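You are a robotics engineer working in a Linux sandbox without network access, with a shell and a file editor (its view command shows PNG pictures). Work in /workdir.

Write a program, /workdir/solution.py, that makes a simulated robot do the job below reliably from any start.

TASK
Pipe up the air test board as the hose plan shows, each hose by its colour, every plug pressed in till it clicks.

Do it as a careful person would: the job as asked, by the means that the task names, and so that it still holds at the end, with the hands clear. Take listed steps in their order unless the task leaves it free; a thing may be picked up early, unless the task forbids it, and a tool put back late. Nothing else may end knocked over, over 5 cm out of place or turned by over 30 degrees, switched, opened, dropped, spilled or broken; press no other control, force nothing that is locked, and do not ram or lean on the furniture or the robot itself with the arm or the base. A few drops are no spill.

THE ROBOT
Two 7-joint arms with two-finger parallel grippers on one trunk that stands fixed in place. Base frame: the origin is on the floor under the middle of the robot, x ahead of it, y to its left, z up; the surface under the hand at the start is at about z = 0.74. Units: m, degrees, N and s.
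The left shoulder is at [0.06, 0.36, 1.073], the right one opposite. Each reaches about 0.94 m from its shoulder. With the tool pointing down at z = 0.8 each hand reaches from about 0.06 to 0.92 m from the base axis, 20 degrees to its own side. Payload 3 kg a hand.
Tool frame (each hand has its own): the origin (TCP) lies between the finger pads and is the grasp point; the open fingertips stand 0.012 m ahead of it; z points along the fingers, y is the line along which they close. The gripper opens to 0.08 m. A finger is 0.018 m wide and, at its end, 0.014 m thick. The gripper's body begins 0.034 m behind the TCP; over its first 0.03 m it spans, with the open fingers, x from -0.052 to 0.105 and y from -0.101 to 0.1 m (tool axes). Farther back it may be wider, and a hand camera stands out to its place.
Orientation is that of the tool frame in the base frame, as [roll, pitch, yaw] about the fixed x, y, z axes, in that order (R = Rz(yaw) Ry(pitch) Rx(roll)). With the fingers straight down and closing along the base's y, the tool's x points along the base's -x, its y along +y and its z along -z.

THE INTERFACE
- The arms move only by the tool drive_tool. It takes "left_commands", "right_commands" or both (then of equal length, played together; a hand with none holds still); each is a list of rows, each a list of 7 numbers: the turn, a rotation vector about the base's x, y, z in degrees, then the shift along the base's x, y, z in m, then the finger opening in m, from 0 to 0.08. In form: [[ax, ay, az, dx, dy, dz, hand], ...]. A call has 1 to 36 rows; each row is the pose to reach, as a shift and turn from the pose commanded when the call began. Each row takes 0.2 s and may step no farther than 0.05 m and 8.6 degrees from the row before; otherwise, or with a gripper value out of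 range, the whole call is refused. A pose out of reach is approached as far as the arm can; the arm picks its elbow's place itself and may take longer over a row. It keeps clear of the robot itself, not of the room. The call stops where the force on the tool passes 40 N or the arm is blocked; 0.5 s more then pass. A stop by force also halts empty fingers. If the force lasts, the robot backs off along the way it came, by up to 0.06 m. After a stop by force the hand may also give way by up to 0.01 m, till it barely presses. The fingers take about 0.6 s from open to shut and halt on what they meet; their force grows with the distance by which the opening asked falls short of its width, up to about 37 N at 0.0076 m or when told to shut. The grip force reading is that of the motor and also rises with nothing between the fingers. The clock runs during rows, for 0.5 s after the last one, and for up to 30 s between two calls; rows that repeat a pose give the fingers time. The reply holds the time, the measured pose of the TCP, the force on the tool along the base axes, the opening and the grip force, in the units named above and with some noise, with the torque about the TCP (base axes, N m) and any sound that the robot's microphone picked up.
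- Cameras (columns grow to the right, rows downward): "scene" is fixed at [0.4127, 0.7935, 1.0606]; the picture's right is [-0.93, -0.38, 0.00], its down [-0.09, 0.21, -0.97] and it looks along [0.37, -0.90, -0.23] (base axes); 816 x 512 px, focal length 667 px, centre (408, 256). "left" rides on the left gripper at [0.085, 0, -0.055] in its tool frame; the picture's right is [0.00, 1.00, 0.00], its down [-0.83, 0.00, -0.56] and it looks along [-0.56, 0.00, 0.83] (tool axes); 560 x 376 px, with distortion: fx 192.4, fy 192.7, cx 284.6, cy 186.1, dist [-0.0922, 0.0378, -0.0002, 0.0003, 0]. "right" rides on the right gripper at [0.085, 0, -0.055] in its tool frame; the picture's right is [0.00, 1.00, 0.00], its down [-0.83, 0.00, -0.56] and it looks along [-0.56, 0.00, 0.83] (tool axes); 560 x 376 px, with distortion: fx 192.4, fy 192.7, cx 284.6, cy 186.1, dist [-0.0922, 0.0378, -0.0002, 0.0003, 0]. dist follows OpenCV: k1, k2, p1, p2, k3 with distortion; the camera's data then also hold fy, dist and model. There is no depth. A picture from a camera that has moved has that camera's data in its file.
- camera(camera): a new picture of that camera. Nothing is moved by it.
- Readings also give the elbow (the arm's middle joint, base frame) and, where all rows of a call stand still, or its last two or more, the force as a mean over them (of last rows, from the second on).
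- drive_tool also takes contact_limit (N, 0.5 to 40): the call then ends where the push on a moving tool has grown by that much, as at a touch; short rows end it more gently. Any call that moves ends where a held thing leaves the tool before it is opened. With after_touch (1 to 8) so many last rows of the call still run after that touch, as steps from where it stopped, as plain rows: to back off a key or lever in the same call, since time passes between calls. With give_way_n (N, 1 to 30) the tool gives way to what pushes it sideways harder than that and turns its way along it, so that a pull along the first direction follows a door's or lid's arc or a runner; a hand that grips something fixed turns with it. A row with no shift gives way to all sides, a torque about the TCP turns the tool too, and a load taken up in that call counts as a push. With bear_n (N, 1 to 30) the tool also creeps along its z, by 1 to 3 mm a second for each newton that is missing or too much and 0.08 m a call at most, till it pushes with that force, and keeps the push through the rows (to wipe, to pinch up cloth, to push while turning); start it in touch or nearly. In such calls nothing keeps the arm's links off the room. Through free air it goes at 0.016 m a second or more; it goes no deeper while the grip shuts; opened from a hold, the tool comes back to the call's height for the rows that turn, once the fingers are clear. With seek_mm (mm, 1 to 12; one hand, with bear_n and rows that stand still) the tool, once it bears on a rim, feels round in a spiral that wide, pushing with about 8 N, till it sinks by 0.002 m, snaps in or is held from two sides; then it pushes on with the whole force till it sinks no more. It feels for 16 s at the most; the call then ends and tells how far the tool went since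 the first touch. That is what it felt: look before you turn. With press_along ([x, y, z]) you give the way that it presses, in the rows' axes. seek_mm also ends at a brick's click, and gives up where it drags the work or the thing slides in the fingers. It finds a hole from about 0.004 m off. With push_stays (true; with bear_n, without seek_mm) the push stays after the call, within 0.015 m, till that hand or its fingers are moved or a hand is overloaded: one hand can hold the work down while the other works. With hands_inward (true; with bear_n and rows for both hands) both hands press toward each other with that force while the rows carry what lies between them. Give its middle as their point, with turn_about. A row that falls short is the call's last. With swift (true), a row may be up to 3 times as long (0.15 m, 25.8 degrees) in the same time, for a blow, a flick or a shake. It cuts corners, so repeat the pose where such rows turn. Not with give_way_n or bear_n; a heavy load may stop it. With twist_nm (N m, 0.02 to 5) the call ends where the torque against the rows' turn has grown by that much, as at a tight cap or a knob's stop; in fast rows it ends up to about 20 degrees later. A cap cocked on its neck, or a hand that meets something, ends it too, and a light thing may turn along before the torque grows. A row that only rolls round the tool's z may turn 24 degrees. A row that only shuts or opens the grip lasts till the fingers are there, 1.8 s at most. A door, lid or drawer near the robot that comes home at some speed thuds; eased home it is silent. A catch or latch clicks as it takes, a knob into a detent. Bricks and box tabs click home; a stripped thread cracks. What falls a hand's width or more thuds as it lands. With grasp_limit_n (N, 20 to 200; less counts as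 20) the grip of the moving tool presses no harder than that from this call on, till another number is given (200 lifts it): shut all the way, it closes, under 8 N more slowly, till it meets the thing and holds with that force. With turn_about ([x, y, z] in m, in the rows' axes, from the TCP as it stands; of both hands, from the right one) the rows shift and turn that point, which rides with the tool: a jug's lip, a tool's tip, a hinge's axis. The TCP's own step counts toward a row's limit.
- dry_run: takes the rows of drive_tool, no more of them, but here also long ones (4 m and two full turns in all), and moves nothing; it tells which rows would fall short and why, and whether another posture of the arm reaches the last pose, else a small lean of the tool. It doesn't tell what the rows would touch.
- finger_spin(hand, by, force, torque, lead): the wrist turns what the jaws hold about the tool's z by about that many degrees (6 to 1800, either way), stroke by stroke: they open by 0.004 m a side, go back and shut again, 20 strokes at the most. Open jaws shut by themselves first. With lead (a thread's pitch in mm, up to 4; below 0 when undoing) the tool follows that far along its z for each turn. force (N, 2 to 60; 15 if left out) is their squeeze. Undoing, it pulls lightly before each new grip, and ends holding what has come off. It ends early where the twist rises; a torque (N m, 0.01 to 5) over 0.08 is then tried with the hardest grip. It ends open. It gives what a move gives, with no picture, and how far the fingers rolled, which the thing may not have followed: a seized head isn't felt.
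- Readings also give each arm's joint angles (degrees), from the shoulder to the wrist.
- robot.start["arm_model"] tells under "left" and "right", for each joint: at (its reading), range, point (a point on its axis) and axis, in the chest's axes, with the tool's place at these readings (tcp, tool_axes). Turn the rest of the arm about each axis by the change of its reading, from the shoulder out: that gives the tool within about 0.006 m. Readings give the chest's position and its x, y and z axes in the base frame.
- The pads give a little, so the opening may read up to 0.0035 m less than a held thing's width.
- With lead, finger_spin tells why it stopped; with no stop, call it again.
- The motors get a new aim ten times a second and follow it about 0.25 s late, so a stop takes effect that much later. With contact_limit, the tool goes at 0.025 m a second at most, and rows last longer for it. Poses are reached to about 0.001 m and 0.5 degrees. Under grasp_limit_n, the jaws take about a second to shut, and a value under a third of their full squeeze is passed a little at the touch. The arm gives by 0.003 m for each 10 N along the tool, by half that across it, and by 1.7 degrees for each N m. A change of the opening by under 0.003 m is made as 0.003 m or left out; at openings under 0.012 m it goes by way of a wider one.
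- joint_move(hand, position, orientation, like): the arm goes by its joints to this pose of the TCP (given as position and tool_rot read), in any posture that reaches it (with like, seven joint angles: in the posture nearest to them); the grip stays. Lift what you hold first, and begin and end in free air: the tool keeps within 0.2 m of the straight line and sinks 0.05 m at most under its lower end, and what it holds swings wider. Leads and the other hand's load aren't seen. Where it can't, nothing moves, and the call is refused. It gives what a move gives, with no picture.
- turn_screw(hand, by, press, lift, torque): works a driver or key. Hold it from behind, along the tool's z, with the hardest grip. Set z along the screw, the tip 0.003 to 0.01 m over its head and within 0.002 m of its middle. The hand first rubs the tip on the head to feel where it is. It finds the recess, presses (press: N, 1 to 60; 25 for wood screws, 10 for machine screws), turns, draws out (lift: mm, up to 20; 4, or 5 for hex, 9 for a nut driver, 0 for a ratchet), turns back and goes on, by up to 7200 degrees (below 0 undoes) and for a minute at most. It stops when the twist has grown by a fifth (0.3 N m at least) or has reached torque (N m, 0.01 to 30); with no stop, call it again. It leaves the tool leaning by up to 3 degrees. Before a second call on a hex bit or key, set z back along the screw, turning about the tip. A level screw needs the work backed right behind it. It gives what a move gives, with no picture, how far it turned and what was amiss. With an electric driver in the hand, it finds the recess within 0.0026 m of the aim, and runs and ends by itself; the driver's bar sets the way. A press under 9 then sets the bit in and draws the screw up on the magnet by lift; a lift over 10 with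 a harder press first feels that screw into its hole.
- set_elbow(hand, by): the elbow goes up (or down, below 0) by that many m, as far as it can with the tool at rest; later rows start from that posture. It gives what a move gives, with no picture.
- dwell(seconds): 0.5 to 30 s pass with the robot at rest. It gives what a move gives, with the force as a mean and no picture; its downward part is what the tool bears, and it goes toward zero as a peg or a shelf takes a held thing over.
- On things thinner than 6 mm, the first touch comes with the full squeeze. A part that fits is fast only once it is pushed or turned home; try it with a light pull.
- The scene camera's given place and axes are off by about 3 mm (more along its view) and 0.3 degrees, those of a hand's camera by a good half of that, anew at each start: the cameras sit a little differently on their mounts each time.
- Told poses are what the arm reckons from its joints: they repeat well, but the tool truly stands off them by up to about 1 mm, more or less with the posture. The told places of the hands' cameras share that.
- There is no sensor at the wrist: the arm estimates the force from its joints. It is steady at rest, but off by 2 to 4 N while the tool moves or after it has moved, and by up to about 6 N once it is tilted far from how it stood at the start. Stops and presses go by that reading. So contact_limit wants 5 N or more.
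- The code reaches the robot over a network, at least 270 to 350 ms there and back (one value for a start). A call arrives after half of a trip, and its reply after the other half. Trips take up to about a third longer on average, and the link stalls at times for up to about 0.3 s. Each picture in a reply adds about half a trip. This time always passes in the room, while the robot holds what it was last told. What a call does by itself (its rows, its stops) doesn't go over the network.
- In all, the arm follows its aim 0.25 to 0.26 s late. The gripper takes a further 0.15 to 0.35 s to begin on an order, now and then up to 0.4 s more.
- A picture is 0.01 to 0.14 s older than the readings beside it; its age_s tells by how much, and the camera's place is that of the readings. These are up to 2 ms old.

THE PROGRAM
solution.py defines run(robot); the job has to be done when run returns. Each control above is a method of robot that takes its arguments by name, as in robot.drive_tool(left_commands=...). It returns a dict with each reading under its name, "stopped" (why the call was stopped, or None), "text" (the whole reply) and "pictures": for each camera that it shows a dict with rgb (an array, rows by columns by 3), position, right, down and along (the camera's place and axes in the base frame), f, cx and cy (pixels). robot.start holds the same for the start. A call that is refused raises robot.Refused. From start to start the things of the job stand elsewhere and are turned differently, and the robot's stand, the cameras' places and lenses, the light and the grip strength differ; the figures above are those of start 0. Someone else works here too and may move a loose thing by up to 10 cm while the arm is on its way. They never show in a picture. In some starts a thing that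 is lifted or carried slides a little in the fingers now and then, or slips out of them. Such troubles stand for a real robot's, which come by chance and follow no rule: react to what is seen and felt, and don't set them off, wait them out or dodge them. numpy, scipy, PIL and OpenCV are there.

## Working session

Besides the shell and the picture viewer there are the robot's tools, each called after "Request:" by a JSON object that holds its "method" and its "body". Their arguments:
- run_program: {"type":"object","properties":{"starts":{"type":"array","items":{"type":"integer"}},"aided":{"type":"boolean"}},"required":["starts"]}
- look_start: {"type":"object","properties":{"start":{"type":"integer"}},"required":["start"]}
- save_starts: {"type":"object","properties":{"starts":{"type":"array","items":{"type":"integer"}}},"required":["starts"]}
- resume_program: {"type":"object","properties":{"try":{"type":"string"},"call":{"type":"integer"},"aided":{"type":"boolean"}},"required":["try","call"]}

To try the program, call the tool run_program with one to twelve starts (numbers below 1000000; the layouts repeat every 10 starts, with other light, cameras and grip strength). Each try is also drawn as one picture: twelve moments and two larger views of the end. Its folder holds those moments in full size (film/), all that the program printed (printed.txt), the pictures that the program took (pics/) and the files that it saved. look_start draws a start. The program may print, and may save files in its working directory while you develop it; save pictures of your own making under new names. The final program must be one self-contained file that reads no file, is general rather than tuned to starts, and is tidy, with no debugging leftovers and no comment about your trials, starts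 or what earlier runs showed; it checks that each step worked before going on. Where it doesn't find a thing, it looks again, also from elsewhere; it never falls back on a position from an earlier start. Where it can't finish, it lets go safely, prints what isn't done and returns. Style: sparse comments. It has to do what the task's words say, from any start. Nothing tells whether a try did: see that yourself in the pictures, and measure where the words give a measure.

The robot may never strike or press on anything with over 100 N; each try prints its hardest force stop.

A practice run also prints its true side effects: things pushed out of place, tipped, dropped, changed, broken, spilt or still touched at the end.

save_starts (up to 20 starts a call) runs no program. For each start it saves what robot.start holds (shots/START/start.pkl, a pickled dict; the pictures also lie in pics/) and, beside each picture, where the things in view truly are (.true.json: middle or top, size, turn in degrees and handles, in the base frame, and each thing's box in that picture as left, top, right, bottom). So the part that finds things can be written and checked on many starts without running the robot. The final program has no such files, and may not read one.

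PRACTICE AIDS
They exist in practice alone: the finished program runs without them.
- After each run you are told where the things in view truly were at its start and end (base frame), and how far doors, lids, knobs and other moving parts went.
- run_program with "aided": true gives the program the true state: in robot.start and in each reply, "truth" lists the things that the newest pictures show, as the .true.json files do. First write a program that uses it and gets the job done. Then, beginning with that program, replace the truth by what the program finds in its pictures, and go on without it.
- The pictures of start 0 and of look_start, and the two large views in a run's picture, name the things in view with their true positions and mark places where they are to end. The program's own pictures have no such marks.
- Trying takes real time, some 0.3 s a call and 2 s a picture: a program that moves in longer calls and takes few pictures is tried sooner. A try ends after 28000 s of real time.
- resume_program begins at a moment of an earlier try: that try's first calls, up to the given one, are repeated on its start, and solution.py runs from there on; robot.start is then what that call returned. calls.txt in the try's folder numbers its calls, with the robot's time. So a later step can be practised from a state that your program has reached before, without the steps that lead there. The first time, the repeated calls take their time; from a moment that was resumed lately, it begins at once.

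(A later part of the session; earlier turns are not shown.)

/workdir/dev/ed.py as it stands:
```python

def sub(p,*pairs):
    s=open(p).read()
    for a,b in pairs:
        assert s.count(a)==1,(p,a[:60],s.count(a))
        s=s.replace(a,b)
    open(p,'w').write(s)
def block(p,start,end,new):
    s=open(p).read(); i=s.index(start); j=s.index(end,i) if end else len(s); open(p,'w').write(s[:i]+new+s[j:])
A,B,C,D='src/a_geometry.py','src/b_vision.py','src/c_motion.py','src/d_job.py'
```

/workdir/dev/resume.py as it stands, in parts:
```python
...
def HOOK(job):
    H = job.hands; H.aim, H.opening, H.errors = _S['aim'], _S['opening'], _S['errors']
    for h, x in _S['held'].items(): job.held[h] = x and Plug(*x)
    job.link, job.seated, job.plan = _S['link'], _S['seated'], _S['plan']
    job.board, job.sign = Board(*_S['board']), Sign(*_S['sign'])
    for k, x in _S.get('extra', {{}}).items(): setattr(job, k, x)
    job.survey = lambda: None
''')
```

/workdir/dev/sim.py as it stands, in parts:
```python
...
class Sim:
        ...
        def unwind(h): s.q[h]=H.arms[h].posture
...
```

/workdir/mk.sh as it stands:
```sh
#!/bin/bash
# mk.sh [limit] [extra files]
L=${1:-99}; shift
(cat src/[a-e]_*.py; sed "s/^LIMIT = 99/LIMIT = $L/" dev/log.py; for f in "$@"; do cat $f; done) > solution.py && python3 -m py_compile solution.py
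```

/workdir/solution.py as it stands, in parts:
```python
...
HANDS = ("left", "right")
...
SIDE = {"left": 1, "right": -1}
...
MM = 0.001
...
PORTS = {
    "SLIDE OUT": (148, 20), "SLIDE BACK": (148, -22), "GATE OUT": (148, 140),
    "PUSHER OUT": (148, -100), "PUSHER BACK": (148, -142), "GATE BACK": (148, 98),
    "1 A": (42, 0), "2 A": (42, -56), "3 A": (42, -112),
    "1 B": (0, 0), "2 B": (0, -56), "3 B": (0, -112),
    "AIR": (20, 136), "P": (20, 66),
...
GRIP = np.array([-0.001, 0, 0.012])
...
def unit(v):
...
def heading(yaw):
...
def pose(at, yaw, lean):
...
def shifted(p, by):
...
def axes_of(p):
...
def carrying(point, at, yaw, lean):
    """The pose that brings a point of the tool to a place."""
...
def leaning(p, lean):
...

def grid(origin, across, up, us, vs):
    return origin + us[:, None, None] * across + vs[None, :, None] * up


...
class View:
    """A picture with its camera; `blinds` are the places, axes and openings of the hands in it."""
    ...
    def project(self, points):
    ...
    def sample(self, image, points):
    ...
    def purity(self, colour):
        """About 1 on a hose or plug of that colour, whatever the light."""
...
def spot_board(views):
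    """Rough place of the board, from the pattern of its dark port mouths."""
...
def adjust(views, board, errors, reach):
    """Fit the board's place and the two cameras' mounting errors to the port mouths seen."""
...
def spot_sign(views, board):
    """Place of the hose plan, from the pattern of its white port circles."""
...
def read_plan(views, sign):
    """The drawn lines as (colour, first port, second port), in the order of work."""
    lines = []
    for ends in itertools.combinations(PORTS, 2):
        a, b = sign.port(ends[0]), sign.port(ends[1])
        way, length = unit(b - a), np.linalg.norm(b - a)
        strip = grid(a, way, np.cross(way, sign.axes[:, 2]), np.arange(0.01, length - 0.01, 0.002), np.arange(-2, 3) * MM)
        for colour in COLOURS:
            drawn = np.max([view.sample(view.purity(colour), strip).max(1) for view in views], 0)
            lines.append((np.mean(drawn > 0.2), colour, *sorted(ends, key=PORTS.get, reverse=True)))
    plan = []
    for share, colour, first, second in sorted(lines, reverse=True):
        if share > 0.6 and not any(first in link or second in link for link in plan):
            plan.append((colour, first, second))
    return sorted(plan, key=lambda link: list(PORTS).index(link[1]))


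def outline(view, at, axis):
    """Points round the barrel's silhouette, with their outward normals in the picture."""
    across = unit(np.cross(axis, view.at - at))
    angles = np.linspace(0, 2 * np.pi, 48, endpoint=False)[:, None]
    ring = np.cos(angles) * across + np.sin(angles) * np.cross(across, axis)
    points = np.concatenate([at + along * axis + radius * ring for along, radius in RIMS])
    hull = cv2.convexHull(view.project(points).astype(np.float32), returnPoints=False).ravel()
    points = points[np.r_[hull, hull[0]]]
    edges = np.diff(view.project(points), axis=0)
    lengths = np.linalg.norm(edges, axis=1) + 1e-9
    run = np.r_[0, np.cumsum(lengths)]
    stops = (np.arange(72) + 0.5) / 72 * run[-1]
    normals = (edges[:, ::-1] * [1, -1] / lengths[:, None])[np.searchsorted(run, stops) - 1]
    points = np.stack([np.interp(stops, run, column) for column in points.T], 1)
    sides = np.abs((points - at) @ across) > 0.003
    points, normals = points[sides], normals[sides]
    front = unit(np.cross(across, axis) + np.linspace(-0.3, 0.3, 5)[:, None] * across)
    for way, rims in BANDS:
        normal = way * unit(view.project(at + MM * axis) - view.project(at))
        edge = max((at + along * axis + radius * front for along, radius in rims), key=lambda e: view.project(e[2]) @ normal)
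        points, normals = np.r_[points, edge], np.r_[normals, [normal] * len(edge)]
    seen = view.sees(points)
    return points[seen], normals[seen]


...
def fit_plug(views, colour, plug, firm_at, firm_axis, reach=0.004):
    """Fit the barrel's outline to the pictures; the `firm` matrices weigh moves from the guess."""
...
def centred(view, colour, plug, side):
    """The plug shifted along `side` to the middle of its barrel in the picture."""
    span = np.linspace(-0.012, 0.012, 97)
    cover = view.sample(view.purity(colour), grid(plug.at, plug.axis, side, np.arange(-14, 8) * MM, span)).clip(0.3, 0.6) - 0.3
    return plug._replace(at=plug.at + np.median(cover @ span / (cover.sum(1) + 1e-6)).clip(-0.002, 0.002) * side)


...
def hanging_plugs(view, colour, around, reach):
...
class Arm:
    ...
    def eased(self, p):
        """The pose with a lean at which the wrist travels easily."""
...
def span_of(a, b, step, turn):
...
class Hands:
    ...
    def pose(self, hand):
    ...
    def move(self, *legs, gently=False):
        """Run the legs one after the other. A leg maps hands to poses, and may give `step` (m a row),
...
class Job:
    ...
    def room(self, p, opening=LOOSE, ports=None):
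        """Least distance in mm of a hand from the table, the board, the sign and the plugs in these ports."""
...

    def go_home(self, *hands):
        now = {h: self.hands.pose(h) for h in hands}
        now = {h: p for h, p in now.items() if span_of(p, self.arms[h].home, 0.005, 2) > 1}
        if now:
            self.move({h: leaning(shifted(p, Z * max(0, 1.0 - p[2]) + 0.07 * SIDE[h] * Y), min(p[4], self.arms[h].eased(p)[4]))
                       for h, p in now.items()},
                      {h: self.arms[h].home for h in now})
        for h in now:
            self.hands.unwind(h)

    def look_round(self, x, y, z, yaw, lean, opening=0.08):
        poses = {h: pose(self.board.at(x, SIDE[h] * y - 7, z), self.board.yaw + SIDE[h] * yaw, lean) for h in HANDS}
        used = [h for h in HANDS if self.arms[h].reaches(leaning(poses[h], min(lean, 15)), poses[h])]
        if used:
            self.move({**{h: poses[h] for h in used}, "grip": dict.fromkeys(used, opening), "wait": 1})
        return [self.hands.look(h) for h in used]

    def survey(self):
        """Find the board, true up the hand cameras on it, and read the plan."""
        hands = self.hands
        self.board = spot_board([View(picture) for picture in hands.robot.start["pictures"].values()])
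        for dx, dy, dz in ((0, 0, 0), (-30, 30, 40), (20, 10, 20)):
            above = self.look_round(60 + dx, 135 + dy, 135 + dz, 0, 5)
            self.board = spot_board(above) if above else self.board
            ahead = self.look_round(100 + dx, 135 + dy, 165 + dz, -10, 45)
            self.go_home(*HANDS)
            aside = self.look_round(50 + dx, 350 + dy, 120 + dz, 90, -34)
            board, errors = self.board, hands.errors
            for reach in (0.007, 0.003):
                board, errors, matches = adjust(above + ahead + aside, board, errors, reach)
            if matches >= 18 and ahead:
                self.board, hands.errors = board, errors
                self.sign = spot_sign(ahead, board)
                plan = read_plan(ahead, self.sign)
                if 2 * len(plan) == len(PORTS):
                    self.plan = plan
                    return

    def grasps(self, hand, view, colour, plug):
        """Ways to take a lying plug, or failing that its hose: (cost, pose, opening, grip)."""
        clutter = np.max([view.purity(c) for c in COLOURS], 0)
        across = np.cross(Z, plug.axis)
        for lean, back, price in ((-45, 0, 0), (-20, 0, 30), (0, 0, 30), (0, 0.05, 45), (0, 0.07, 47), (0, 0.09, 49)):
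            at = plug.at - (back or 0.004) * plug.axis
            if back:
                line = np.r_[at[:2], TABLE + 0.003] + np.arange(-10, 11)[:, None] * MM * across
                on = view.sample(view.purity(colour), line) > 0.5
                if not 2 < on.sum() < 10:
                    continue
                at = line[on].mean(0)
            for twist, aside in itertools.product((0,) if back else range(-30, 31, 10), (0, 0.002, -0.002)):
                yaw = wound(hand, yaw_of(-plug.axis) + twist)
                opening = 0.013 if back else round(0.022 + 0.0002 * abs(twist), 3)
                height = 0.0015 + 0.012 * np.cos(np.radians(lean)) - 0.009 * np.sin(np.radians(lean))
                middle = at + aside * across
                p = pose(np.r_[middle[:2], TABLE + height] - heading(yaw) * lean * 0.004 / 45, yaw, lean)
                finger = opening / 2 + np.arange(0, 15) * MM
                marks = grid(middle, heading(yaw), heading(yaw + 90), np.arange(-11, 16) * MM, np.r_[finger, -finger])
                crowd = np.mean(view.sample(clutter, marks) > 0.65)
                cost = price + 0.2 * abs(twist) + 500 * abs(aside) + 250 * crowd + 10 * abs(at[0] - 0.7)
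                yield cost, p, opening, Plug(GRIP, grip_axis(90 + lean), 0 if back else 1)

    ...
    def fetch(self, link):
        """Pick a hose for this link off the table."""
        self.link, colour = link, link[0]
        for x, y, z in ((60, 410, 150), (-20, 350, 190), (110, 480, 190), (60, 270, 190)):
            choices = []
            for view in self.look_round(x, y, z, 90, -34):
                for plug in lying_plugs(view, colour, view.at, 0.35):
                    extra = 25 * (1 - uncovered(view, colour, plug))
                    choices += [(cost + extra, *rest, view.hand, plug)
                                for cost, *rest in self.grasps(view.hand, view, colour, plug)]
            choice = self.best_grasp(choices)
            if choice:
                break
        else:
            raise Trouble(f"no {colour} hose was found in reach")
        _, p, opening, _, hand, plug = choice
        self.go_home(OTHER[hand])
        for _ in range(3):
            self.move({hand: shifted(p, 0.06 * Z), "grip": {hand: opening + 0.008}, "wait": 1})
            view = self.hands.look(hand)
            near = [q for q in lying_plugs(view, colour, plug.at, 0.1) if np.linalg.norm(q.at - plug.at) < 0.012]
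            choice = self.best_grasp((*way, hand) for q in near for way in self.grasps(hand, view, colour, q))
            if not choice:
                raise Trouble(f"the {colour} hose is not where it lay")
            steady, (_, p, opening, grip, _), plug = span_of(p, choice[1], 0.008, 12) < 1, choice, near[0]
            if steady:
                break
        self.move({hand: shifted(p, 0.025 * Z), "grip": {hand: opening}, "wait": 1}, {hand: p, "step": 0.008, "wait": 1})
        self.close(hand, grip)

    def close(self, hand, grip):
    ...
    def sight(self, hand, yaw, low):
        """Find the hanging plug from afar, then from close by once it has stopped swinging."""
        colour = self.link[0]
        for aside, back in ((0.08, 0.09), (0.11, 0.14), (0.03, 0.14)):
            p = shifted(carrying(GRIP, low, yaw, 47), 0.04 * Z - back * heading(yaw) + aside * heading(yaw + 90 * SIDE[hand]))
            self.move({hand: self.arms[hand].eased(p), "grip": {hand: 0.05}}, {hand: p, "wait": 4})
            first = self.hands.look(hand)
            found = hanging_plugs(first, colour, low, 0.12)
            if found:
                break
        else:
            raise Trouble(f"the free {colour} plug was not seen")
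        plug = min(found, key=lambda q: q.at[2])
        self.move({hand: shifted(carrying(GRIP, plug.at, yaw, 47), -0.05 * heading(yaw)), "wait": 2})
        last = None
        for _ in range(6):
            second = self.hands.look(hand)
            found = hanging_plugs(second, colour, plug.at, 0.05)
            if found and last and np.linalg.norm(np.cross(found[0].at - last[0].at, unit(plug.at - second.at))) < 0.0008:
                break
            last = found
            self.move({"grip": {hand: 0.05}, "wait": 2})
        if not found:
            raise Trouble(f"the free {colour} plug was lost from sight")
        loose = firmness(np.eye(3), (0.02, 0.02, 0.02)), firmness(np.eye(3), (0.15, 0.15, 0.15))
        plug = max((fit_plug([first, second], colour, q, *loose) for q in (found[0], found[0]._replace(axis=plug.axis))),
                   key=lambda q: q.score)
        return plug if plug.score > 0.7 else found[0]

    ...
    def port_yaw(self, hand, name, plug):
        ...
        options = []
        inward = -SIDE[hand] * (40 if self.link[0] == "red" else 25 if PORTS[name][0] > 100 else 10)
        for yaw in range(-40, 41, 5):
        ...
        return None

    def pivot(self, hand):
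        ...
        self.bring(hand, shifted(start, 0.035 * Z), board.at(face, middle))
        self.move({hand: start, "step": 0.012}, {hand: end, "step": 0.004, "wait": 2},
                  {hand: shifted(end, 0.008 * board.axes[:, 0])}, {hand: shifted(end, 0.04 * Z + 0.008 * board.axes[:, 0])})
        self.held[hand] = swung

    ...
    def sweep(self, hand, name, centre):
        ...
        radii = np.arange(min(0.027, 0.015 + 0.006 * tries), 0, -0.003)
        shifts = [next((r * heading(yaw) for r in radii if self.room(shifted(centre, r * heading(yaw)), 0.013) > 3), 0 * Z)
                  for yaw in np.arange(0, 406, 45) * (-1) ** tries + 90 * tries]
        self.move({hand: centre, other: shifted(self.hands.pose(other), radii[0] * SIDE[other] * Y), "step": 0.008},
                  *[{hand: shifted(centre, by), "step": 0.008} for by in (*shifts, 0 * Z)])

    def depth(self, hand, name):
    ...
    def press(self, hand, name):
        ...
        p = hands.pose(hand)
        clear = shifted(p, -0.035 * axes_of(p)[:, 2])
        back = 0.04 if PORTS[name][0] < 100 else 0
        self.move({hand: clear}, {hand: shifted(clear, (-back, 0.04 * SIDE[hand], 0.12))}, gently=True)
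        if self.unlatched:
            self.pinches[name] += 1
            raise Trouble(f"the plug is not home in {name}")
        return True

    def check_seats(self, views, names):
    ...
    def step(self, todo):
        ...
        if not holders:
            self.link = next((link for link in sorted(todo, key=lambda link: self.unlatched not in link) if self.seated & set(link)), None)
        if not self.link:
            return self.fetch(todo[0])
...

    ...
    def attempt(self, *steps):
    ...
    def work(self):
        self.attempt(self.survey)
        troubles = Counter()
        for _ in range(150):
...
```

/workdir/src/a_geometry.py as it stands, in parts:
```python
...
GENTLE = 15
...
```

```bash
cd /workdir && python3 - <<'E'
exec(open('dev/ed.py').read())
sub(B,
('''        strip = grid(a, way, np.cross(way, sign.axes[:, 2]), np.arange(0.01, length - 0.01, 0.002), np.arange(-2, 3) * MM)
''','''        across = np.cross(way, sign.axes[:, 2])
        strip = grid(a, way, across, np.arange(0.01, length - 0.01, 0.002), np.arange(-2, 3) * MM)
'''),
('''        edge = max((at + along * axis + radius * front for along, radius in rims), key=lambda e: view.project(e[2]) @ normal)
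''','''        edge = max((at + along * axis + radius * front for along, radius in rims),
                   key=lambda arc: view.project(arc[2]) @ normal)
'''),
('''    cover = view.sample(view.purity(colour), grid(plug.at, plug.axis, side, np.arange(-14, 8) * MM, span)).clip(0.3, 0.6) - 0.3
''','''    barrel = grid(plug.at, plug.axis, side, np.arange(-14, 8) * MM, span)
    cover = view.sample(view.purity(colour), barrel).clip(0.3, 0.6) - 0.3
'''))
block(D,'    def go_home(self','    def look_round','''    def go_home(self, *hands):
        starts = {}
        for hand in hands:
            p, arm = self.hands.pose(hand), self.arms[hand]
            if span_of(p, arm.home, 0.005, 2) > 1:
                lifted = shifted(p, (0, 0.07 * SIDE[hand], max(0, 1.0 - p[2])))
                starts[hand] = leaning(lifted, min(p[4], arm.eased(p)[4]))
        if starts:
            self.move(starts, {h: self.arms[h].home for h in starts})
        for hand in starts:
            self.hands.unwind(hand)

''')
block(D,'    def survey(self','    def grasps','''    def survey(self, dx, dy, dz):
        """Find the board, true up the hand cameras on it, and read the plan; the viewpoints move by so many mm."""
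        self.board = spot_board([View(picture) for picture in self.hands.robot.start["pictures"].values()])
        above = self.look_round(60 + dx, 135 + dy, 135 + dz, 0, 5)
        self.board = spot_board(above) if above else self.board
        ahead = self.look_round(100 + dx, 135 + dy, 165 + dz, -10, 45)
        self.go_home(*HANDS)
        aside = self.look_round(50 + dx, 350 + dy, 120 + dz, 90, -34)
        board, errors = self.board, self.hands.errors
        for reach in (0.007, 0.003):
            board, errors, matches = adjust(above + ahead + aside, board, errors, reach)
        if matches >= 18 and ahead:
            self.board, self.hands.errors = board, errors
            self.sign = spot_sign(ahead, board)
            plan = read_plan(ahead, self.sign)
            if 2 * len(plan) == len(PORTS):
                self.plan = plan

''')
sub(D,
('''        self.attempt(self.survey)
''','''        for shift in ((0, 0, 0), (-30, 30, 40), (20, 10, 20), (-10, 15, -10)):
            if not self.plan:
                self.attempt(functools.partial(self.survey, *shift))
'''),
('''        self.move({hand: shifted(p, 0.025 * Z), "grip": {hand: opening}, "wait": 1}, {hand: p, "step": 0.008, "wait": 1})
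''','''        self.move({hand: shifted(p, 0.025 * Z), "grip": {hand: opening}, "wait": 1},
                  {hand: p, "step": 0.008, "wait": 1})
'''),
('''            p = shifted(carrying(GRIP, low, yaw, 47), 0.04 * Z - back * heading(yaw) + aside * heading(yaw + 90 * SIDE[hand]))
''','''            at = low + 0.04 * Z - back * heading(yaw) + aside * heading(yaw + 90 * SIDE[hand])
            p = carrying(GRIP, at, yaw, 47)
'''),
('''            found = hanging_plugs(second, colour, plug.at, 0.05)
            if found and last and np.linalg.norm(np.cross(found[0].at - last[0].at, unit(plug.at - second.at))) < 0.0008:
''','''            found, ray = hanging_plugs(second, colour, plug.at, 0.05), unit(plug.at - second.at)
            if found and last and np.linalg.norm(np.cross(found[0].at - last[0].at, ray)) < 0.0008:
'''),
('''        plug = max((fit_plug([first, second], colour, q, *loose) for q in (found[0], found[0]._replace(axis=plug.axis))),
                   key=lambda q: q.score)
''','''        guesses = found[0], found[0]._replace(axis=plug.axis)
        plug = max((fit_plug([first, second], colour, q, *loose) for q in guesses), key=lambda q: q.score)
'''),
('''        self.move({hand: start, "step": 0.012}, {hand: end, "step": 0.004, "wait": 2},
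                  {hand: shifted(end, 0.008 * board.axes[:, 0])}, {hand: shifted(end, 0.04 * Z + 0.008 * board.axes[:, 0])})
''','''        clear = shifted(end, 0.008 * board.axes[:, 0])
        self.move({hand: start, "step": 0.012}, {hand: end, "step": 0.004, "wait": 2},
                  {hand: clear}, {hand: shifted(clear, 0.04 * Z)})
'''),
('''        shifts = [next((r * heading(yaw) for r in radii if self.room(shifted(centre, r * heading(yaw)), 0.013) > 3), 0 * Z)
                  for yaw in np.arange(0, 406, 45) * (-1) ** tries + 90 * tries]
        self.move({hand: centre, other: shifted(self.hands.pose(other), radii[0] * SIDE[other] * Y), "step": 0.008},
                  *[{hand: shifted(centre, by), "step": 0.008} for by in (*shifts, 0 * Z)])
''','''        rays = [[shifted(centre, radius * heading(yaw)) for radius in radii]
                for yaw in np.arange(0, 406, 45) * (-1) ** tries + 90 * tries]
        circle = [next((p for p in ray if self.room(p, 0.013) > 3), centre) for ray in rays]
        self.move({hand: centre, other: shifted(self.hands.pose(other), radii[0] * SIDE[other] * Y), "step": 0.008},
                  *[{hand: p, "step": 0.008} for p in (*circle, centre)])
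'''),
('''        clear = shifted(p, -0.035 * axes_of(p)[:, 2])
        try:
            self.move({hand: clear}, {hand: shifted(clear, (-0.04 if PORTS[name][0] < 100 else 0, out, 0.12))}, feel=10)
        except Trouble:
            back = leaning(shifted(clear, (-0.06, out / 2, 0.02)), p[4] - 12)
            self.move({hand: shifted(clear, 0.015 * Z)}, {hand: back}, {hand: shifted(back, (0, out / 2, 0.1))}, feel=GENTLE)
''','''        clear = shifted(p, -0.035 * axes_of(p)[:, 2])
        try:
            self.move({hand: clear}, {hand: shifted(clear, (0 if is_far(name) else -0.04, out, 0.12))}, feel=10)
        except Trouble:
            back = leaning(shifted(clear, (-0.06, out / 2, 0.02)), p[4] - 12)
            self.move({hand: shifted(clear, 0.015 * Z)}, {hand: back}, {hand: shifted(back, (0, out / 2, 0.1))},
                      feel=GENTLE)
'''),
('25 if PORTS[name][0] > 100 else 10','25 if is_far(name) else 10'),
('''            self.link = next((link for link in sorted(todo, key=lambda link: self.unlatched not in link) if self.seated & set(link)), None)
''','''            begun = [link for link in todo if self.seated & set(link)]
            self.link = max(begun, key=lambda link: self.unlatched in link, default=None)
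'''))
sub(A,('''def grid(origin''','''def is_far(name):
    return PORTS[name][0] > 100


def grid(origin'''))
E
awk 'length>120{print FILENAME": "FNR": "length}' src/*.py; sed -i 's/job.survey = lambda: None/job.survey = lambda *a: None/' dev/resume.py; ./mk.sh && python3 -m pyflakes solution.py 2>/dev/null | head; python3 dev/sim.py 0 | cut -c1-230
```

```text
layout 0 left
   687 SO:r25/15/r18 3A:l-10/45/r12 SB:r30/15/r12 3B:l-10/45/r12 GO:l-25/45/r12 1A:r-10/47/r12 PO:r30/47/r10 2A:l-20/45/r6 PB:r15/47/r7 2B:l-10/45/r12 GB:l20/15/r9 1B:r5/47/r12 AA:l-40/45/r11 PP:r-5/47/r12
```

Request:
{"method": "run_program", "body": {"starts": [60,61,62,63,64,65,66,67,68,69,76,79]}}

```text
start 60: the program ran to its end; ended at 1018 s after 351 calls; force stops 0; side effects: none; picture: runs/029_start60/film.png
truly, at the start (base frame, m): blue air hose middle [0.643, 0.302, 0.743]; blue hose plug middle [0.678, 0.207, 0.747], turned 31.0 degrees; blue hose plug middle [0.71, 0.226, 0.747], turned -150.0 degrees; blue air hose middle [0.732, -0.446, 0.743]; blue hose plug middle [0.703, -0.349, 0.747], turned 6.0 degrees; blue hose plug middle [0.741, -0.345, 0.747], turned -175.0 degrees; blue air hose middle [0.807, -0.415, 0.743]; blue hose plug middle [0.783, -0.317, 0.747], turned 3.0 degrees; blue hose plug middle [0.821, -0.315, 0.747], turned -178.0 degrees; yellow air hose middle [0.643, -0.453, 0.743]; yellow hose plug middle [0.613, -0.356, 0.747], turned -179.0 degrees; yellow hose plug middle [0.651, -0.352, 0.747], turned -176.0 degrees; yellow air hose middle [0.769, 0.268, 0.743]; yellow hose plug middle [0.765, 0.167, 0.747], turned 10.0 degrees; yellow hose plug middle [0.803, 0.172, 0.747], turned -173.0 degrees; yellow air hose middle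 [0.877, 0.311, 0.743]
truly, at the end (base frame, m): blue air hose middle [0.747, 0.039, 0.829]; blue hose plug middle [0.706, -0.054, 0.808], turned -111.0 degrees; blue hose plug middle [0.812, 0.086, 0.808], turned 163.0 degrees; blue air hose middle [0.751, -0.071, 0.831]; blue hose plug middle [0.812, -0.034, 0.808], turned 18.0 degrees; blue hose plug middle [0.706, -0.166, 0.808], turned -57.0 degrees; blue air hose middle [0.789, -0.097, 0.823]; blue hose plug middle [0.812, -0.154, 0.808], turned 32.0 degrees; blue hose plug middle [0.706, -0.11, 0.808], turned -82.0 degrees; yellow air hose middle [0.756, -0.141, 0.854]; yellow hose plug middle [0.664, -0.166, 0.808], turned -89.0 degrees; yellow hose plug middle [0.812, -0.076, 0.808], turned 28.0 degrees; yellow air hose middle [0.768, -0.116, 0.857]; yellow hose plug middle [0.664, -0.11, 0.808], turned 178.0 degrees; yellow hose plug middle [0.812, -0.196, 0.808], turned -118.0 degrees; yellow air hose middle [0.772, -0.034, 0.857]

start 61: the program ran to its end; ended at 1014 s after 353 calls; force stops 0; side effects: none; picture: runs/029_start61/film.png
truly, at the start (base frame, m): blue air hose middle [0.663, 0.309, 0.743]; blue hose plug middle [0.666, 0.208, 0.747], turned 13.0 degrees; blue hose plug middle [0.703, 0.216, 0.747], turned -168.0 degrees; blue air hose middle [0.681, -0.43, 0.744]; blue hose plug middle [0.709, -0.334, 0.747], turned 154.0 degrees; blue hose plug middle [0.737, -0.345, 0.747], turned 154.0 degrees; blue air hose middle [0.849, -0.392, 0.743]; blue hose plug middle [0.848, -0.291, 0.747], turned -10.0 degrees; blue hose plug middle [0.885, -0.298, 0.747], turned 169.0 degrees; yellow air hose middle [0.641, -0.405, 0.744]; yellow hose plug middle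 [0.618, -0.304, 0.747], turned 5.0 degrees; yellow hose plug middle [0.65, -0.309, 0.747], turned 6.0 degrees; yellow air hose middle [0.796, 0.31, 0.743]; yellow hose plug middle [0.761, 0.215, 0.747], turned -7.0 degrees; yellow hose plug middle [0.798, 0.209, 0.747], turned 169.0 degrees; yellow air hose middle [0.862, 0.265, 0.743]
truly, at the end (base frame, m): blue air hose middle [0.777, -0.111, 0.815]; blue hose plug middle [0.812, -0.034, 0.808], turned -72.0 degrees; blue hose plug middle [0.706, -0.166, 0.808], turned 174.0 degrees; blue air hose middle [0.75, -0.164, 0.865]; blue hose plug middle [0.706, -0.11, 0.808], turned -116.0 degrees; blue hose plug middle [0.812, -0.154, 0.808], turned 25.0 degrees; blue air hose middle [0.798, -0.015, 0.84]; blue hose plug middle [0.706, -0.054, 0.808], turned -15.0 degrees; blue hose plug middle [0.812, 0.086, 0.808], turned -73.0 degrees; yellow air hose middle [0.736, -0.166, 0.881]; yellow hose plug middle [0.664, -0.11, 0.808], turned -94.0 degrees; yellow hose plug middle [0.812, -0.196, 0.808], turned 19.0 degrees; yellow air hose middle [0.723, -0.083, 0.85]; yellow hose plug middle [0.664, -0.166, 0.808], turned 176.0 degrees; yellow hose plug middle [0.812, -0.076, 0.808], turned -103.0 degrees; yellow air hose middle [0.775, -0.038, 0.843]

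start 62: the program ran to its end; ended at 1083 s after 369 calls; force stops 0; side effects: none; picture: runs/029_start62/film.png
truly, at the start (base frame, m): blue air hose middle [0.685, 0.319, 0.743]; blue hose plug middle [0.666, 0.219, 0.747], turned 0.0 degrees; blue hose plug middle [0.704, 0.219, 0.747], turned 179.0 degrees; blue air hose middle [0.723, -0.425, 0.743]; blue hose plug middle [0.702, -0.325, 0.747], turned 1.0 degrees; blue hose plug middle [0.74, -0.325, 0.747], turned -180.0 degrees; blue air hose middle [0.859, -0.424, 0.743]; blue hose plug middle [0.853, -0.322, 0.747], turned -7.0 degrees; blue hose plug middle [0.89, -0.327, 0.747], turned 172.0 degrees; yellow air hose middle [0.636, -0.396, 0.743]; yellow hose plug middle [0.616, -0.296, 0.747], turned 175.0 degrees; yellow hose plug middle [0.654, -0.296, 0.747], turned 178.0 degrees; yellow air hose middle [0.777, 0.27, 0.743]; yellow hose plug middle [0.746, 0.174, 0.747], turned -6.0 degrees; yellow hose plug middle [0.783, 0.168, 0.747], turned 171.0 degrees; yellow air hose middle [0.854, 0.281, 0.743]
truly, at the end (base frame, m): blue air hose middle [0.76, 0.031, 0.847]; blue hose plug middle [0.706, -0.054, 0.808], turned -106.0 degrees; blue hose plug middle [0.812, 0.086, 0.808], turned 158.0 degrees; blue air hose middle [0.789, -0.119, 0.841]; blue hose plug middle [0.812, -0.034, 0.808], turned 20.0 degrees; blue hose plug middle [0.706, -0.166, 0.808], turned -64.0 degrees; blue air hose middle [0.798, -0.097, 0.853]; blue hose plug middle [0.812, -0.154, 0.808], turned 27.0 degrees; blue hose plug middle [0.706, -0.11, 0.808], turned -80.0 degrees; yellow air hose middle [0.737, -0.168, 0.877]; yellow hose plug middle [0.664, -0.11, 0.808], turned -90.0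 degrees; yellow hose plug middle [0.812, -0.196, 0.808], turned 12.0 degrees; yellow air hose middle [0.721, -0.083, 0.846]; yellow hose plug middle [0.664, -0.166, 0.808], turned 170.0 degrees; yellow hose plug middle [0.812, -0.076, 0.808], turned -102.0 degrees; yellow air hose middle [0.774, -0.034, 0.856]

start 63: the program ran to its end; ended at 1180 s after 400 calls; force stops 0; side effects: none; picture: runs/029_start63/film.png
truly, at the start (base frame, m): blue air hose middle [0.69, 0.296, 0.743]; blue hose plug middle [0.664, 0.198, 0.747], turned -4.0 degrees; blue hose plug middle [0.702, 0.196, 0.747], turned 175.0 degrees; blue air hose middle [0.719, -0.393, 0.743]; blue hose plug middle [0.701, -0.287, 0.747], turned 3.0 degrees; blue hose plug middle [0.739, -0.3, 0.747], turned -176.0 degrees; blue air hose middle [0.823, -0.433, 0.746]; blue hose plug middle [0.809, -0.336, 0.747], turned -168.0 degrees; blue hose plug middle [0.846, -0.336, 0.748], turned -177.0 degrees; yellow air hose middle [0.632, -0.423, 0.743]; yellow hose plug middle [0.616, -0.323, 0.747], turned 173.0 degrees; yellow hose plug middle [0.654, -0.324, 0.747], turned 176.0 degrees; yellow air hose middle [0.768, 0.303, 0.743]; yellow hose plug middle [0.757, 0.202, 0.747], turned 7.0 degrees; yellow hose plug middle [0.795, 0.205, 0.747], turned -176.0 degrees; yellow air hose middle [0.852, 0.295, 0.743]
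truly, at the end (base frame, m): blue air hose middle [0.751, 0.034, 0.845]; blue hose plug middle [0.706, -0.054, 0.808], turned -104.0 degrees; blue hose plug middle [0.812, 0.086, 0.808], turned 158.0 degrees; blue air hose middle [0.792, -0.118, 0.838]; blue hose plug middle [0.812, -0.034, 0.808], turned 18.0 degrees; blue hose plug middle [0.706, -0.166, 0.808], turned -69.0 degrees; blue air hose middle [0.786, -0.102, 0.83]; blue hose plug middle [0.706, -0.11, 0.808], turned -5.0 degrees; blue hose plug middle [0.812, -0.154, 0.808], turned -144.0 degrees; yellow air hose middle [0.752, -0.139, 0.849]; yellow hose plug middle [0.664, -0.166, 0.808], turned 179.0 degrees; yellow hose plug middle [0.812, -0.076, 0.808], turned 36.0 degrees; yellow air hose middle [0.768, -0.121, 0.865]; yellow hose plug middle [0.664, -0.11, 0.807], turned 166.0 degrees; yellow hose plug middle [0.812, -0.196, 0.808], turned -121.0 degrees; yellow air hose middle [0.773, -0.034, 0.848]
Trying again: stopped in row 7

start 64: the program ran to its end; ended at 708 s after 244 calls; force stops 0; side effects: ab yellow2 a is still touched; ab yellow2 b is still touched; ab yellow2 is still touched; picture: runs/029_start64/film.png
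truly, at the start (base frame, m): blue air hose middle [0.702, 0.344, 0.743]; blue hose plug middle [0.656, 0.254, 0.747], turned -16.0 degrees; blue hose plug middle [0.692, 0.243, 0.747], turned 163.0 degrees; blue air hose middle [0.735, -0.393, 0.743]; blue hose plug middle [0.7, -0.297, 0.747], turned 10.0 degrees; blue hose plug middle [0.738, -0.291, 0.747], turned -172.0 degrees; blue air hose middle [0.836, -0.328, 0.743]; blue hose plug middle [0.872, -0.233, 0.747], turned -31.0 degrees; blue hose plug middle [0.905, -0.253, 0.747], turned 148.0 degrees; yellow air hose middle [0.663, -0.385, 0.743]; yellow hose plug middle [0.622, -0.293, 0.747], turned -172.0 degrees; yellow hose plug middle [0.659, -0.284, 0.747], turned -170.0 degrees; yellow air hose middle [0.787, 0.352, 0.743]; yellow hose plug middle [0.752, 0.257, 0.747], turned -7.0 degrees; yellow hose plug middle [0.79, 0.25, 0.747], turned 169.0 degrees; yellow air hose middle [0.88, 0.319, 0.743]
truly, at the end (base frame, m): blue air hose middle [0.737, 0.09, 0.846]; blue hose plug middle [0.706, -0.004, 0.808], turned -105.0 degrees; blue hose plug middle [0.812, 0.136, 0.808], turned 148.0 degrees; blue air hose middle [0.789, -0.084, 0.83]; blue hose plug middle [0.706, -0.116, 0.808], turned 12.0 degrees; blue hose plug middle [0.812, 0.016, 0.808], turned -71.0 degrees; blue air hose middle [0.79, -0.034, 0.835]; blue hose plug middle [0.812, -0.104, 0.808], turned 34.0 degrees; blue hose plug middle [0.706, -0.06, 0.808], turned -76.0 degrees; yellow air hose middle [0.738, 0.12, 0.876]; yellow hose plug middle [0.777, 0.185, 0.909], turned -43.0 degrees; yellow hose plug middle [0.723, 0.071, 0.839], turned 63.0 degrees; yellow air hose middle [0.787, 0.352, 0.743]; yellow hose plug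 middle [0.752, 0.257, 0.747], turned -9.0 degrees; yellow hose plug middle [0.79, 0.25, 0.747], turned 169.0 degrees; yellow air hose middle [0.88, 0.319, 0.743]
Trying again: stopped in row 7 
Trying again: a plug slipped in the fingers
   Job(robot).work()
    ~~~~~~~~~~~~~~~^^
  File "solution.py", line 1308, in work
    self.attempt(self.back_off)
    ~~~~~~~~~~~~^^^^^^^^^^^^^^^
  File "solution.py", line 1292, in attempt
    step()
    ~~~~^^
  File "solution.py", line 1343, in g
    r = f(*a, **k)
  File "solution.py", line 1250, in back_off
    self.move({"grip": {h: max(LOOSE, self.hands.opening[h]) for h in HANDS if not self.held[h]}, "wait": 3})
    ~~~~~~~~~^^^^^^^^^^^^^^^^^^^^^^^^^^^^^^^^^^^^^^^^^^^^^^^^^^^^^^^^^^^^^^^^^^^^^^^^^^^^^^^^^^^^^^^^^^^^^^^^
  File "solution.py", line 677, in move
    span = max(span_of(now[h], to[h], leg.get("step", 0.04), 7) for h in used)
ValueError: max() iterable argument is empty

start 65: the program ran to its end; ended at 1036 s after 370 calls; force stops 0; side effects: none; picture: runs/029_start65/film.png
truly, at the start (base frame, m): blue air hose middle [0.646, 0.312, 0.743]; blue hose plug middle [0.646, 0.211, 0.747], turned 11.0 degrees; blue hose plug middle [0.683, 0.219, 0.747], turned -170.0 degrees; blue air hose middle [0.691, -0.407, 0.743]; blue hose plug middle [0.687, -0.305, 0.747], turned -8.0 degrees; blue hose plug middle [0.725, -0.311, 0.747], turned 171.0 degrees; blue air hose middle [0.824, -0.388, 0.743]; blue hose plug middle [0.79, -0.293, 0.747], turned 9.0 degrees; blue hose plug middle [0.828, -0.287, 0.747], turned -172.0 degrees; yellow air hose middle [0.576, -0.41, 0.743]; yellow hose plug middle [0.562, -0.31, 0.747], turned 172.0 degrees; yellow hose plug middle [0.6, -0.312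, 0.747], turned 175.0 degrees; yellow air hose middle [0.746, 0.315, 0.743]; yellow hose plug middle [0.758, 0.214, 0.747], turned 19.0 degrees; yellow hose plug middle [0.794, 0.225, 0.747], turned -164.0 degrees; yellow air hose middle [0.848, 0.275, 0.743]
truly, at the end (base frame, m): blue air hose middle [0.756, 0.037, 0.828]; blue hose plug middle [0.706, -0.054, 0.808], turned -106.0 degrees; blue hose plug middle [0.812, 0.086, 0.808], turned 161.0 degrees; blue air hose middle [0.779, -0.105, 0.85]; blue hose plug middle [0.812, -0.034, 0.808], turned 24.0 degrees; blue hose plug middle [0.706, -0.166, 0.808], turned -67.0 degrees; blue air hose middle [0.795, -0.092, 0.853]; blue hose plug middle [0.812, -0.154, 0.808], turned 32.0 degrees; blue hose plug middle [0.706, -0.11, 0.808], turned -68.0 degrees; yellow air hose middle [0.737, -0.167, 0.878]; yellow hose plug middle [0.664, -0.11, 0.808], turned -91.0 degrees; yellow hose plug middle [0.812, -0.196, 0.808], turned 12.0 degrees; yellow air hose middle [0.721, -0.081, 0.842]; yellow hose plug middle [0.664, -0.166, 0.808], turned 175.0 degrees; yellow hose plug middle [0.812, -0.076, 0.808], turned -102.0 degrees; yellow air hose middle [0.773, -0.034, 0.856]

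start 66: the program ran to its end; ended at 1260 s after 441 calls; force stops 0; side effects: none; picture: runs/029_start66/film.png
truly, at the start (base frame, m): blue air hose middle [0.703, 0.381, 0.743]; blue hose plug middle [0.677, 0.283, 0.747], turned -4.0 degrees; blue hose plug middle [0.714, 0.28, 0.747], turned 175.0 degrees; blue air hose middle [0.688, -0.356, 0.743]; blue hose plug middle [0.662, -0.257, 0.747], turned 4.0 degrees; blue hose plug middle [0.7, -0.255, 0.747], turned -177.0 degrees; blue air hose middle [0.832, -0.399, 0.743]; blue hose plug middle [0.779, -0.312, 0.747], turned 21.0 degrees; blue hose plug middle [0.815, -0.299, 0.747], turned -160.0 degrees; yellow air hose middle [0.545, -0.331, 0.743]; yellow hose plug middle [0.574, -0.234, 0.747], turned -28.0 degrees; yellow hose plug middle [0.608, -0.251, 0.747], turned -27.0 degrees; yellow air hose middle [0.774, 0.334, 0.743]; yellow hose plug middle [0.751, 0.235, 0.747], turned -1.0 degrees; yellow hose plug middle [0.789, 0.233, 0.747], turned 176.0 degrees; yellow air hose middle [0.833, 0.359, 0.743]
truly, at the end (base frame, m): blue air hose middle [0.753, 0.083, 0.842]; blue hose plug middle [0.706, -0.004, 0.808], turned -108.0 degrees; blue hose plug middle [0.812, 0.136, 0.808], turned 158.0 degrees; blue air hose middle [0.797, -0.068, 0.866]; blue hose plug middle [0.812, 0.016, 0.808], turned -108.0 degrees; blue hose plug middle [0.706, -0.116, 0.808], turned 6.0 degrees; blue air hose middle [0.787, -0.036, 0.844]; blue hose plug middle [0.812, -0.104, 0.808], turned 32.0 degrees; blue hose plug middle [0.706, -0.06, 0.808], turned -79.0 degrees; yellow air hose middle [0.736, -0.117, 0.879]; yellow hose plug middle [0.664, -0.06, 0.808], turned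 -92.0 degrees; yellow hose plug middle [0.812, -0.146, 0.808], turned 14.0 degrees; yellow air hose middle [0.74, -0.04, 0.836]; yellow hose plug middle [0.664, -0.116, 0.808], turned 175.0 degrees; yellow hose plug middle [0.812, -0.026, 0.808], turned -104.0 degrees; yellow air hose middle [0.774, 0.016, 0.853]
Trying again: the plug is not home in AIR
Trying again: a plug slipped in the fingers
Trying again: a plug slipped in the fingers

start 67: the program ran to its end; ended at 1083 s after 384 calls; force stops 0; side effects: none; picture: runs/029_start67/film.png
truly, at the start (base frame, m): blue air hose middle [0.67, 0.375, 0.743]; blue hose plug middle [0.667, 0.274, 0.747], turned 10.0 degrees; blue hose plug middle [0.705, 0.281, 0.747], turned -171.0 degrees; blue air hose middle [0.673, -0.294, 0.745]; blue hose plug middle [0.699, -0.197, 0.747], turned 153.0 degrees; blue hose plug middle [0.735, -0.211, 0.747], turned 155.0 degrees; blue air hose middle [0.811, -0.295, 0.743]; blue hose plug middle [0.828, -0.195, 0.747], turned -20.0 degrees; blue hose plug middle [0.864, -0.208, 0.747], turned 159.0 degrees; yellow air hose middle [0.665, -0.315, 0.745]; yellow hose plug middle [0.595, -0.245, 0.747], turned 32.0 degrees; yellow hose plug middle [0.621, -0.223, 0.747], turned 18.0 degrees; yellow air hose middle [0.775, 0.417, 0.743]; yellow hose plug middle [0.759, 0.317, 0.747], turned 4.0 degrees; yellow hose plug middle [0.797, 0.318, 0.747], turned -179.0 degrees; yellow air hose middle [0.869, 0.391, 0.743]
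truly, at the end (base frame, m): blue air hose middle [0.753, 0.019, 0.828]; blue hose plug middle [0.706, -0.066, 0.808], turned -86.0 degrees; blue hose plug middle [0.812, 0.066, 0.808], turned 147.0 degrees; blue air hose middle [0.753, -0.06, 0.871]; blue hose plug middle [0.706, -0.01, 0.808], turned -102.0 degrees; blue hose plug middle [0.812, -0.054, 0.808], turned 26.0 degrees; blue air hose middle [0.797, 0.086, 0.83]; blue hose plug middle [0.706, 0.046, 0.808], turned -4.0 degrees; blue hose plug middle [0.812, 0.186, 0.808], turned -87.0 degrees; yellow air hose middle [0.738, -0.066, 0.879]; yellow hose plug middle [0.664, -0.01, 0.808], turned -92.0 degrees; yellow hose plug middle [0.812, -0.096, 0.808], turned 4.0 degrees; yellow air hose middle [0.771, -0.051, 0.831]; yellow hose plug middle [0.812, 0.024, 0.808], turned -166.0 degrees; yellow hose plug middle [0.664, -0.066, 0.808], turned -109.0 degrees; yellow air hose middle [0.772, 0.065, 0.834]
Trying again: the plug is not home in SLIDE BACK

start 68: the program ran to its end; ended at 1019 s after 354 calls; force stops 0; side effects: none; picture: runs/029_start68/film.png
truly, at the start (base frame, m): blue air hose middle [0.723, 0.229, 0.743]; blue hose plug middle [0.677, 0.14, 0.747], turned 161.0 degrees; blue hose plug middle [0.712, 0.128, 0.747], turned 162.0 degrees; blue air hose middle [0.706, -0.492, 0.743]; blue hose plug middle [0.705, -0.391, 0.747], turned -10.0 degrees; blue hose plug middle [0.743, -0.398, 0.747], turned 169.0 degrees; blue air hose middle [0.787, -0.463, 0.743]; blue hose plug middle [0.812, -0.365, 0.747], turned -25.0 degrees; blue hose plug middle [0.847, -0.381, 0.747], turned 154.0 degrees; yellow air hose middle [0.6, -0.447, 0.743]; yellow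 hose plug middle [0.617, -0.348, 0.747], turned 154.0 degrees; yellow hose plug middle [0.653, -0.361, 0.747], turned 157.0 degrees; yellow air hose middle [0.791, 0.223, 0.743]; yellow hose plug middle [0.76, 0.126, 0.747], turned -5.0 degrees; yellow hose plug middle [0.798, 0.123, 0.747], turned 173.0 degrees; yellow air hose middle [0.852, 0.238, 0.743]
truly, at the end (base frame, m): blue air hose middle [0.745, -0.015, 0.827]; blue hose plug middle [0.706, -0.104, 0.808], turned -104.0 degrees; blue hose plug middle [0.812, 0.036, 0.808], turned 151.0 degrees; blue air hose middle [0.788, -0.167, 0.84]; blue hose plug middle [0.812, -0.084, 0.808], turned 21.0 degrees; blue hose plug middle [0.706, -0.216, 0.808], turned -71.0 degrees; blue air hose middle [0.792, -0.139, 0.841]; blue hose plug middle [0.812, -0.204, 0.808], turned 27.0 degrees; blue hose plug middle [0.706, -0.16, 0.808], turned -78.0 degrees; yellow air hose middle [0.756, -0.192, 0.856]; yellow hose plug middle [0.664, -0.216, 0.808], turned -97.0 degrees; yellow hose plug middle [0.812, -0.126, 0.808], turned 25.0 degrees; yellow air hose middle [0.767, -0.168, 0.862]; yellow hose plug middle [0.664, -0.16, 0.808], turned 166.0 degrees; yellow hose plug middle [0.812, -0.246, 0.808], turned -108.0 degrees; yellow air hose middle [0.756, -0.067, 0.884]

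start 69: the program ran to its end; ended at 1011 s after 352 calls; force stops 0; side effects: none; picture: runs/029_start69/film.png
truly, at the start (base frame, m): blue air hose middle [0.678, 0.269, 0.743]; blue hose plug middle [0.672, 0.168, 0.747], turned 8.0 degrees; blue hose plug middle [0.71, 0.174, 0.747], turned -173.0 degrees; blue air hose middle [0.669, -0.443, 0.743]; blue hose plug middle [0.675, -0.342, 0.747], turned -14.0 degrees; blue hose plug middle [0.712, -0.351, 0.747], turned 165.0 degrees; blue air hose middle [0.834, -0.409, 0.743]; blue hose plug middle [0.776, -0.326, 0.747], turned 25.0 degrees; blue hose plug middle [0.811, -0.31, 0.747], turned -157.0 degrees; yellow air hose middle [0.599, -0.387, 0.743]; yellow hose plug middle [0.56, -0.294, 0.747], turned -173.0 degrees; yellow hose plug middle [0.597, -0.286, 0.747], turned -171.0 degrees; yellow air hose middle [0.763, 0.325, 0.744]; yellow hose plug middle [0.757, 0.225, 0.747], turned -176.0 degrees; yellow hose plug middle [0.776, 0.226, 0.747], turned 180.0 degrees; yellow air hose middle [0.801, 0.333, 0.744]
truly, at the end (base frame, m): blue air hose middle [0.778, -0.112, 0.816]; blue hose plug middle [0.812, -0.034, 0.808], turned -73.0 degrees; blue hose plug middle [0.706, -0.166, 0.808], turned 166.0 degrees; blue air hose middle [0.757, 0.031, 0.836]; blue hose plug middle [0.812, 0.086, 0.808], turned -120.0 degrees; blue hose plug middle [0.706, -0.054, 0.808], turned -6.0 degrees; blue air hose middle [0.791, -0.088, 0.841]; blue hose plug middle [0.812, -0.154, 0.808], turned 35.0 degrees; blue hose plug middle [0.706, -0.11, 0.808], turned -77.0 degrees; yellow air hose middle [0.756, -0.143, 0.857]; yellow hose plug middle [0.664, -0.166, 0.808],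 turned -97.0 degrees; yellow hose plug middle [0.812, -0.076, 0.808], turned 42.0 degrees; yellow air hose middle [0.72, 0.027, 0.836]; yellow hose plug middle [0.664, -0.054, 0.808], turned -22.0 degrees; yellow hose plug middle [0.812, 0.044, 0.808], turned 112.0 degrees; yellow air hose middle [0.768, -0.116, 0.857]

start 76: the program ran to its end; ended at 980 s after 340 calls; force stops 0; side effects: none; picture: runs/029_start76/film.png
truly, at the start (base frame, m): blue air hose middle [0.703, 0.381, 0.743]; blue hose plug middle [0.677, 0.283, 0.747], turned -4.0 degrees; blue hose plug middle [0.714, 0.28, 0.747], turned 175.0 degrees; blue air hose middle [0.688, -0.356, 0.743]; blue hose plug middle [0.662, -0.257, 0.747], turned 4.0 degrees; blue hose plug middle [0.7, -0.255, 0.747], turned -177.0 degrees; blue air hose middle [0.832, -0.399, 0.743]; blue hose plug middle [0.779, -0.312, 0.747], turned 21.0 degrees; blue hose plug middle [0.815, -0.299, 0.747], turned -160.0 degrees; yellow air hose middle [0.545, -0.331, 0.743]; yellow hose plug middle [0.574, -0.234, 0.747], turned -28.0 degrees; yellow hose plug middle [0.608, -0.251, 0.747], turned -27.0 degrees; yellow air hose middle [0.774, 0.334, 0.743]; yellow hose plug middle [0.751, 0.235, 0.747], turned -1.0 degrees; yellow hose plug middle [0.789, 0.233, 0.747], turned 176.0 degrees; yellow air hose middle [0.833, 0.359, 0.743]
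truly, at the end (base frame, m): blue air hose middle [0.755, 0.085, 0.846]; blue hose plug middle [0.706, -0.004, 0.808], turned -107.0 degrees; blue hose plug middle [0.812, 0.136, 0.808], turned 158.0 degrees; blue air hose middle [0.794, -0.067, 0.869]; blue hose plug middle [0.812, 0.016, 0.808], turned -114.0 degrees; blue hose plug middle [0.706, -0.116, 0.808], turned 5.0 degrees; blue air hose middle [0.789, -0.038, 0.846]; blue hose plug middle [0.812, -0.104, 0.808], turned 26.0 degrees; blue hose plug middle [0.706, -0.06, 0.808], turned -74.0 degrees; yellow air hose middle [0.737, -0.116, 0.88]; yellow hose plug middle [0.664, -0.06, 0.808], turned -105.0 degrees; yellow hose plug middle [0.812, -0.146, 0.808], turned 15.0 degrees; yellow air hose middle [0.748, -0.053, 0.842]; yellow hose plug middle [0.664, -0.116, 0.808], turned 177.0 degrees; yellow hose plug middle [0.812, -0.026, 0.808], turned -107.0 degrees; yellow air hose middle [0.776, 0.021, 0.854]

start 79: the program ran to its end; ended at 1024 s after 367 calls; force stops 0; side effects: none; picture: runs/029_start79/film.png
truly, at the start (base frame, m): blue air hose middle [0.678, 0.269, 0.743]; blue hose plug middle [0.672, 0.168, 0.747], turned 8.0 degrees; blue hose plug middle [0.71, 0.174, 0.747], turned -173.0 degrees; blue air hose middle [0.669, -0.443, 0.743]; blue hose plug middle [0.675, -0.342, 0.747], turned -14.0 degrees; blue hose plug middle [0.712, -0.351, 0.747], turned 165.0 degrees; blue air hose middle [0.834, -0.409, 0.743]; blue hose plug middle [0.776, -0.326, 0.747], turned 25.0 degrees; blue hose plug middle [0.811, -0.31, 0.747], turned -157.0 degrees; yellow air hose middle [0.599, -0.387, 0.743]; yellow hose plug middle [0.56, -0.294, 0.747],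 turned -173.0 degrees; yellow hose plug middle [0.597, -0.286, 0.747], turned -171.0 degrees; yellow air hose middle [0.763, 0.325, 0.744]; yellow hose plug middle [0.757, 0.225, 0.747], turned -176.0 degrees; yellow hose plug middle [0.776, 0.226, 0.747], turned 180.0 degrees; yellow air hose middle [0.801, 0.333, 0.744]
truly, at the end (base frame, m): blue air hose middle [0.776, -0.11, 0.815]; blue hose plug middle [0.812, -0.034, 0.808], turned -71.0 degrees; blue hose plug middle [0.706, -0.166, 0.808], turned 171.0 degrees; blue air hose middle [0.721, -0.17, 0.828]; blue hose plug middle [0.706, -0.11, 0.808], turned -172.0 degrees; blue hose plug middle [0.811, -0.154, 0.808], turned 103.0 degrees; blue air hose middle [0.798, -0.015, 0.844]; blue hose plug middle [0.706, -0.054, 0.808], turned -9.0 degrees; blue hose plug middle [0.812, 0.086, 0.808], turned -76.0 degrees; yellow air hose middle [0.755, -0.137, 0.83]; yellow hose plug middle [0.664, -0.166, 0.808], turned -95.0 degrees; yellow hose plug middle [0.812, -0.076, 0.808], turned 40.0 degrees; yellow air hose middle [0.71, 0.027, 0.829]; yellow hose plug middle [0.664, -0.054, 0.808], turned -22.0 degrees; yellow hose plug middle [0.812, 0.044, 0.808], turned 106.0 degrees; yellow air hose middle [0.769, -0.119, 0.86]
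```

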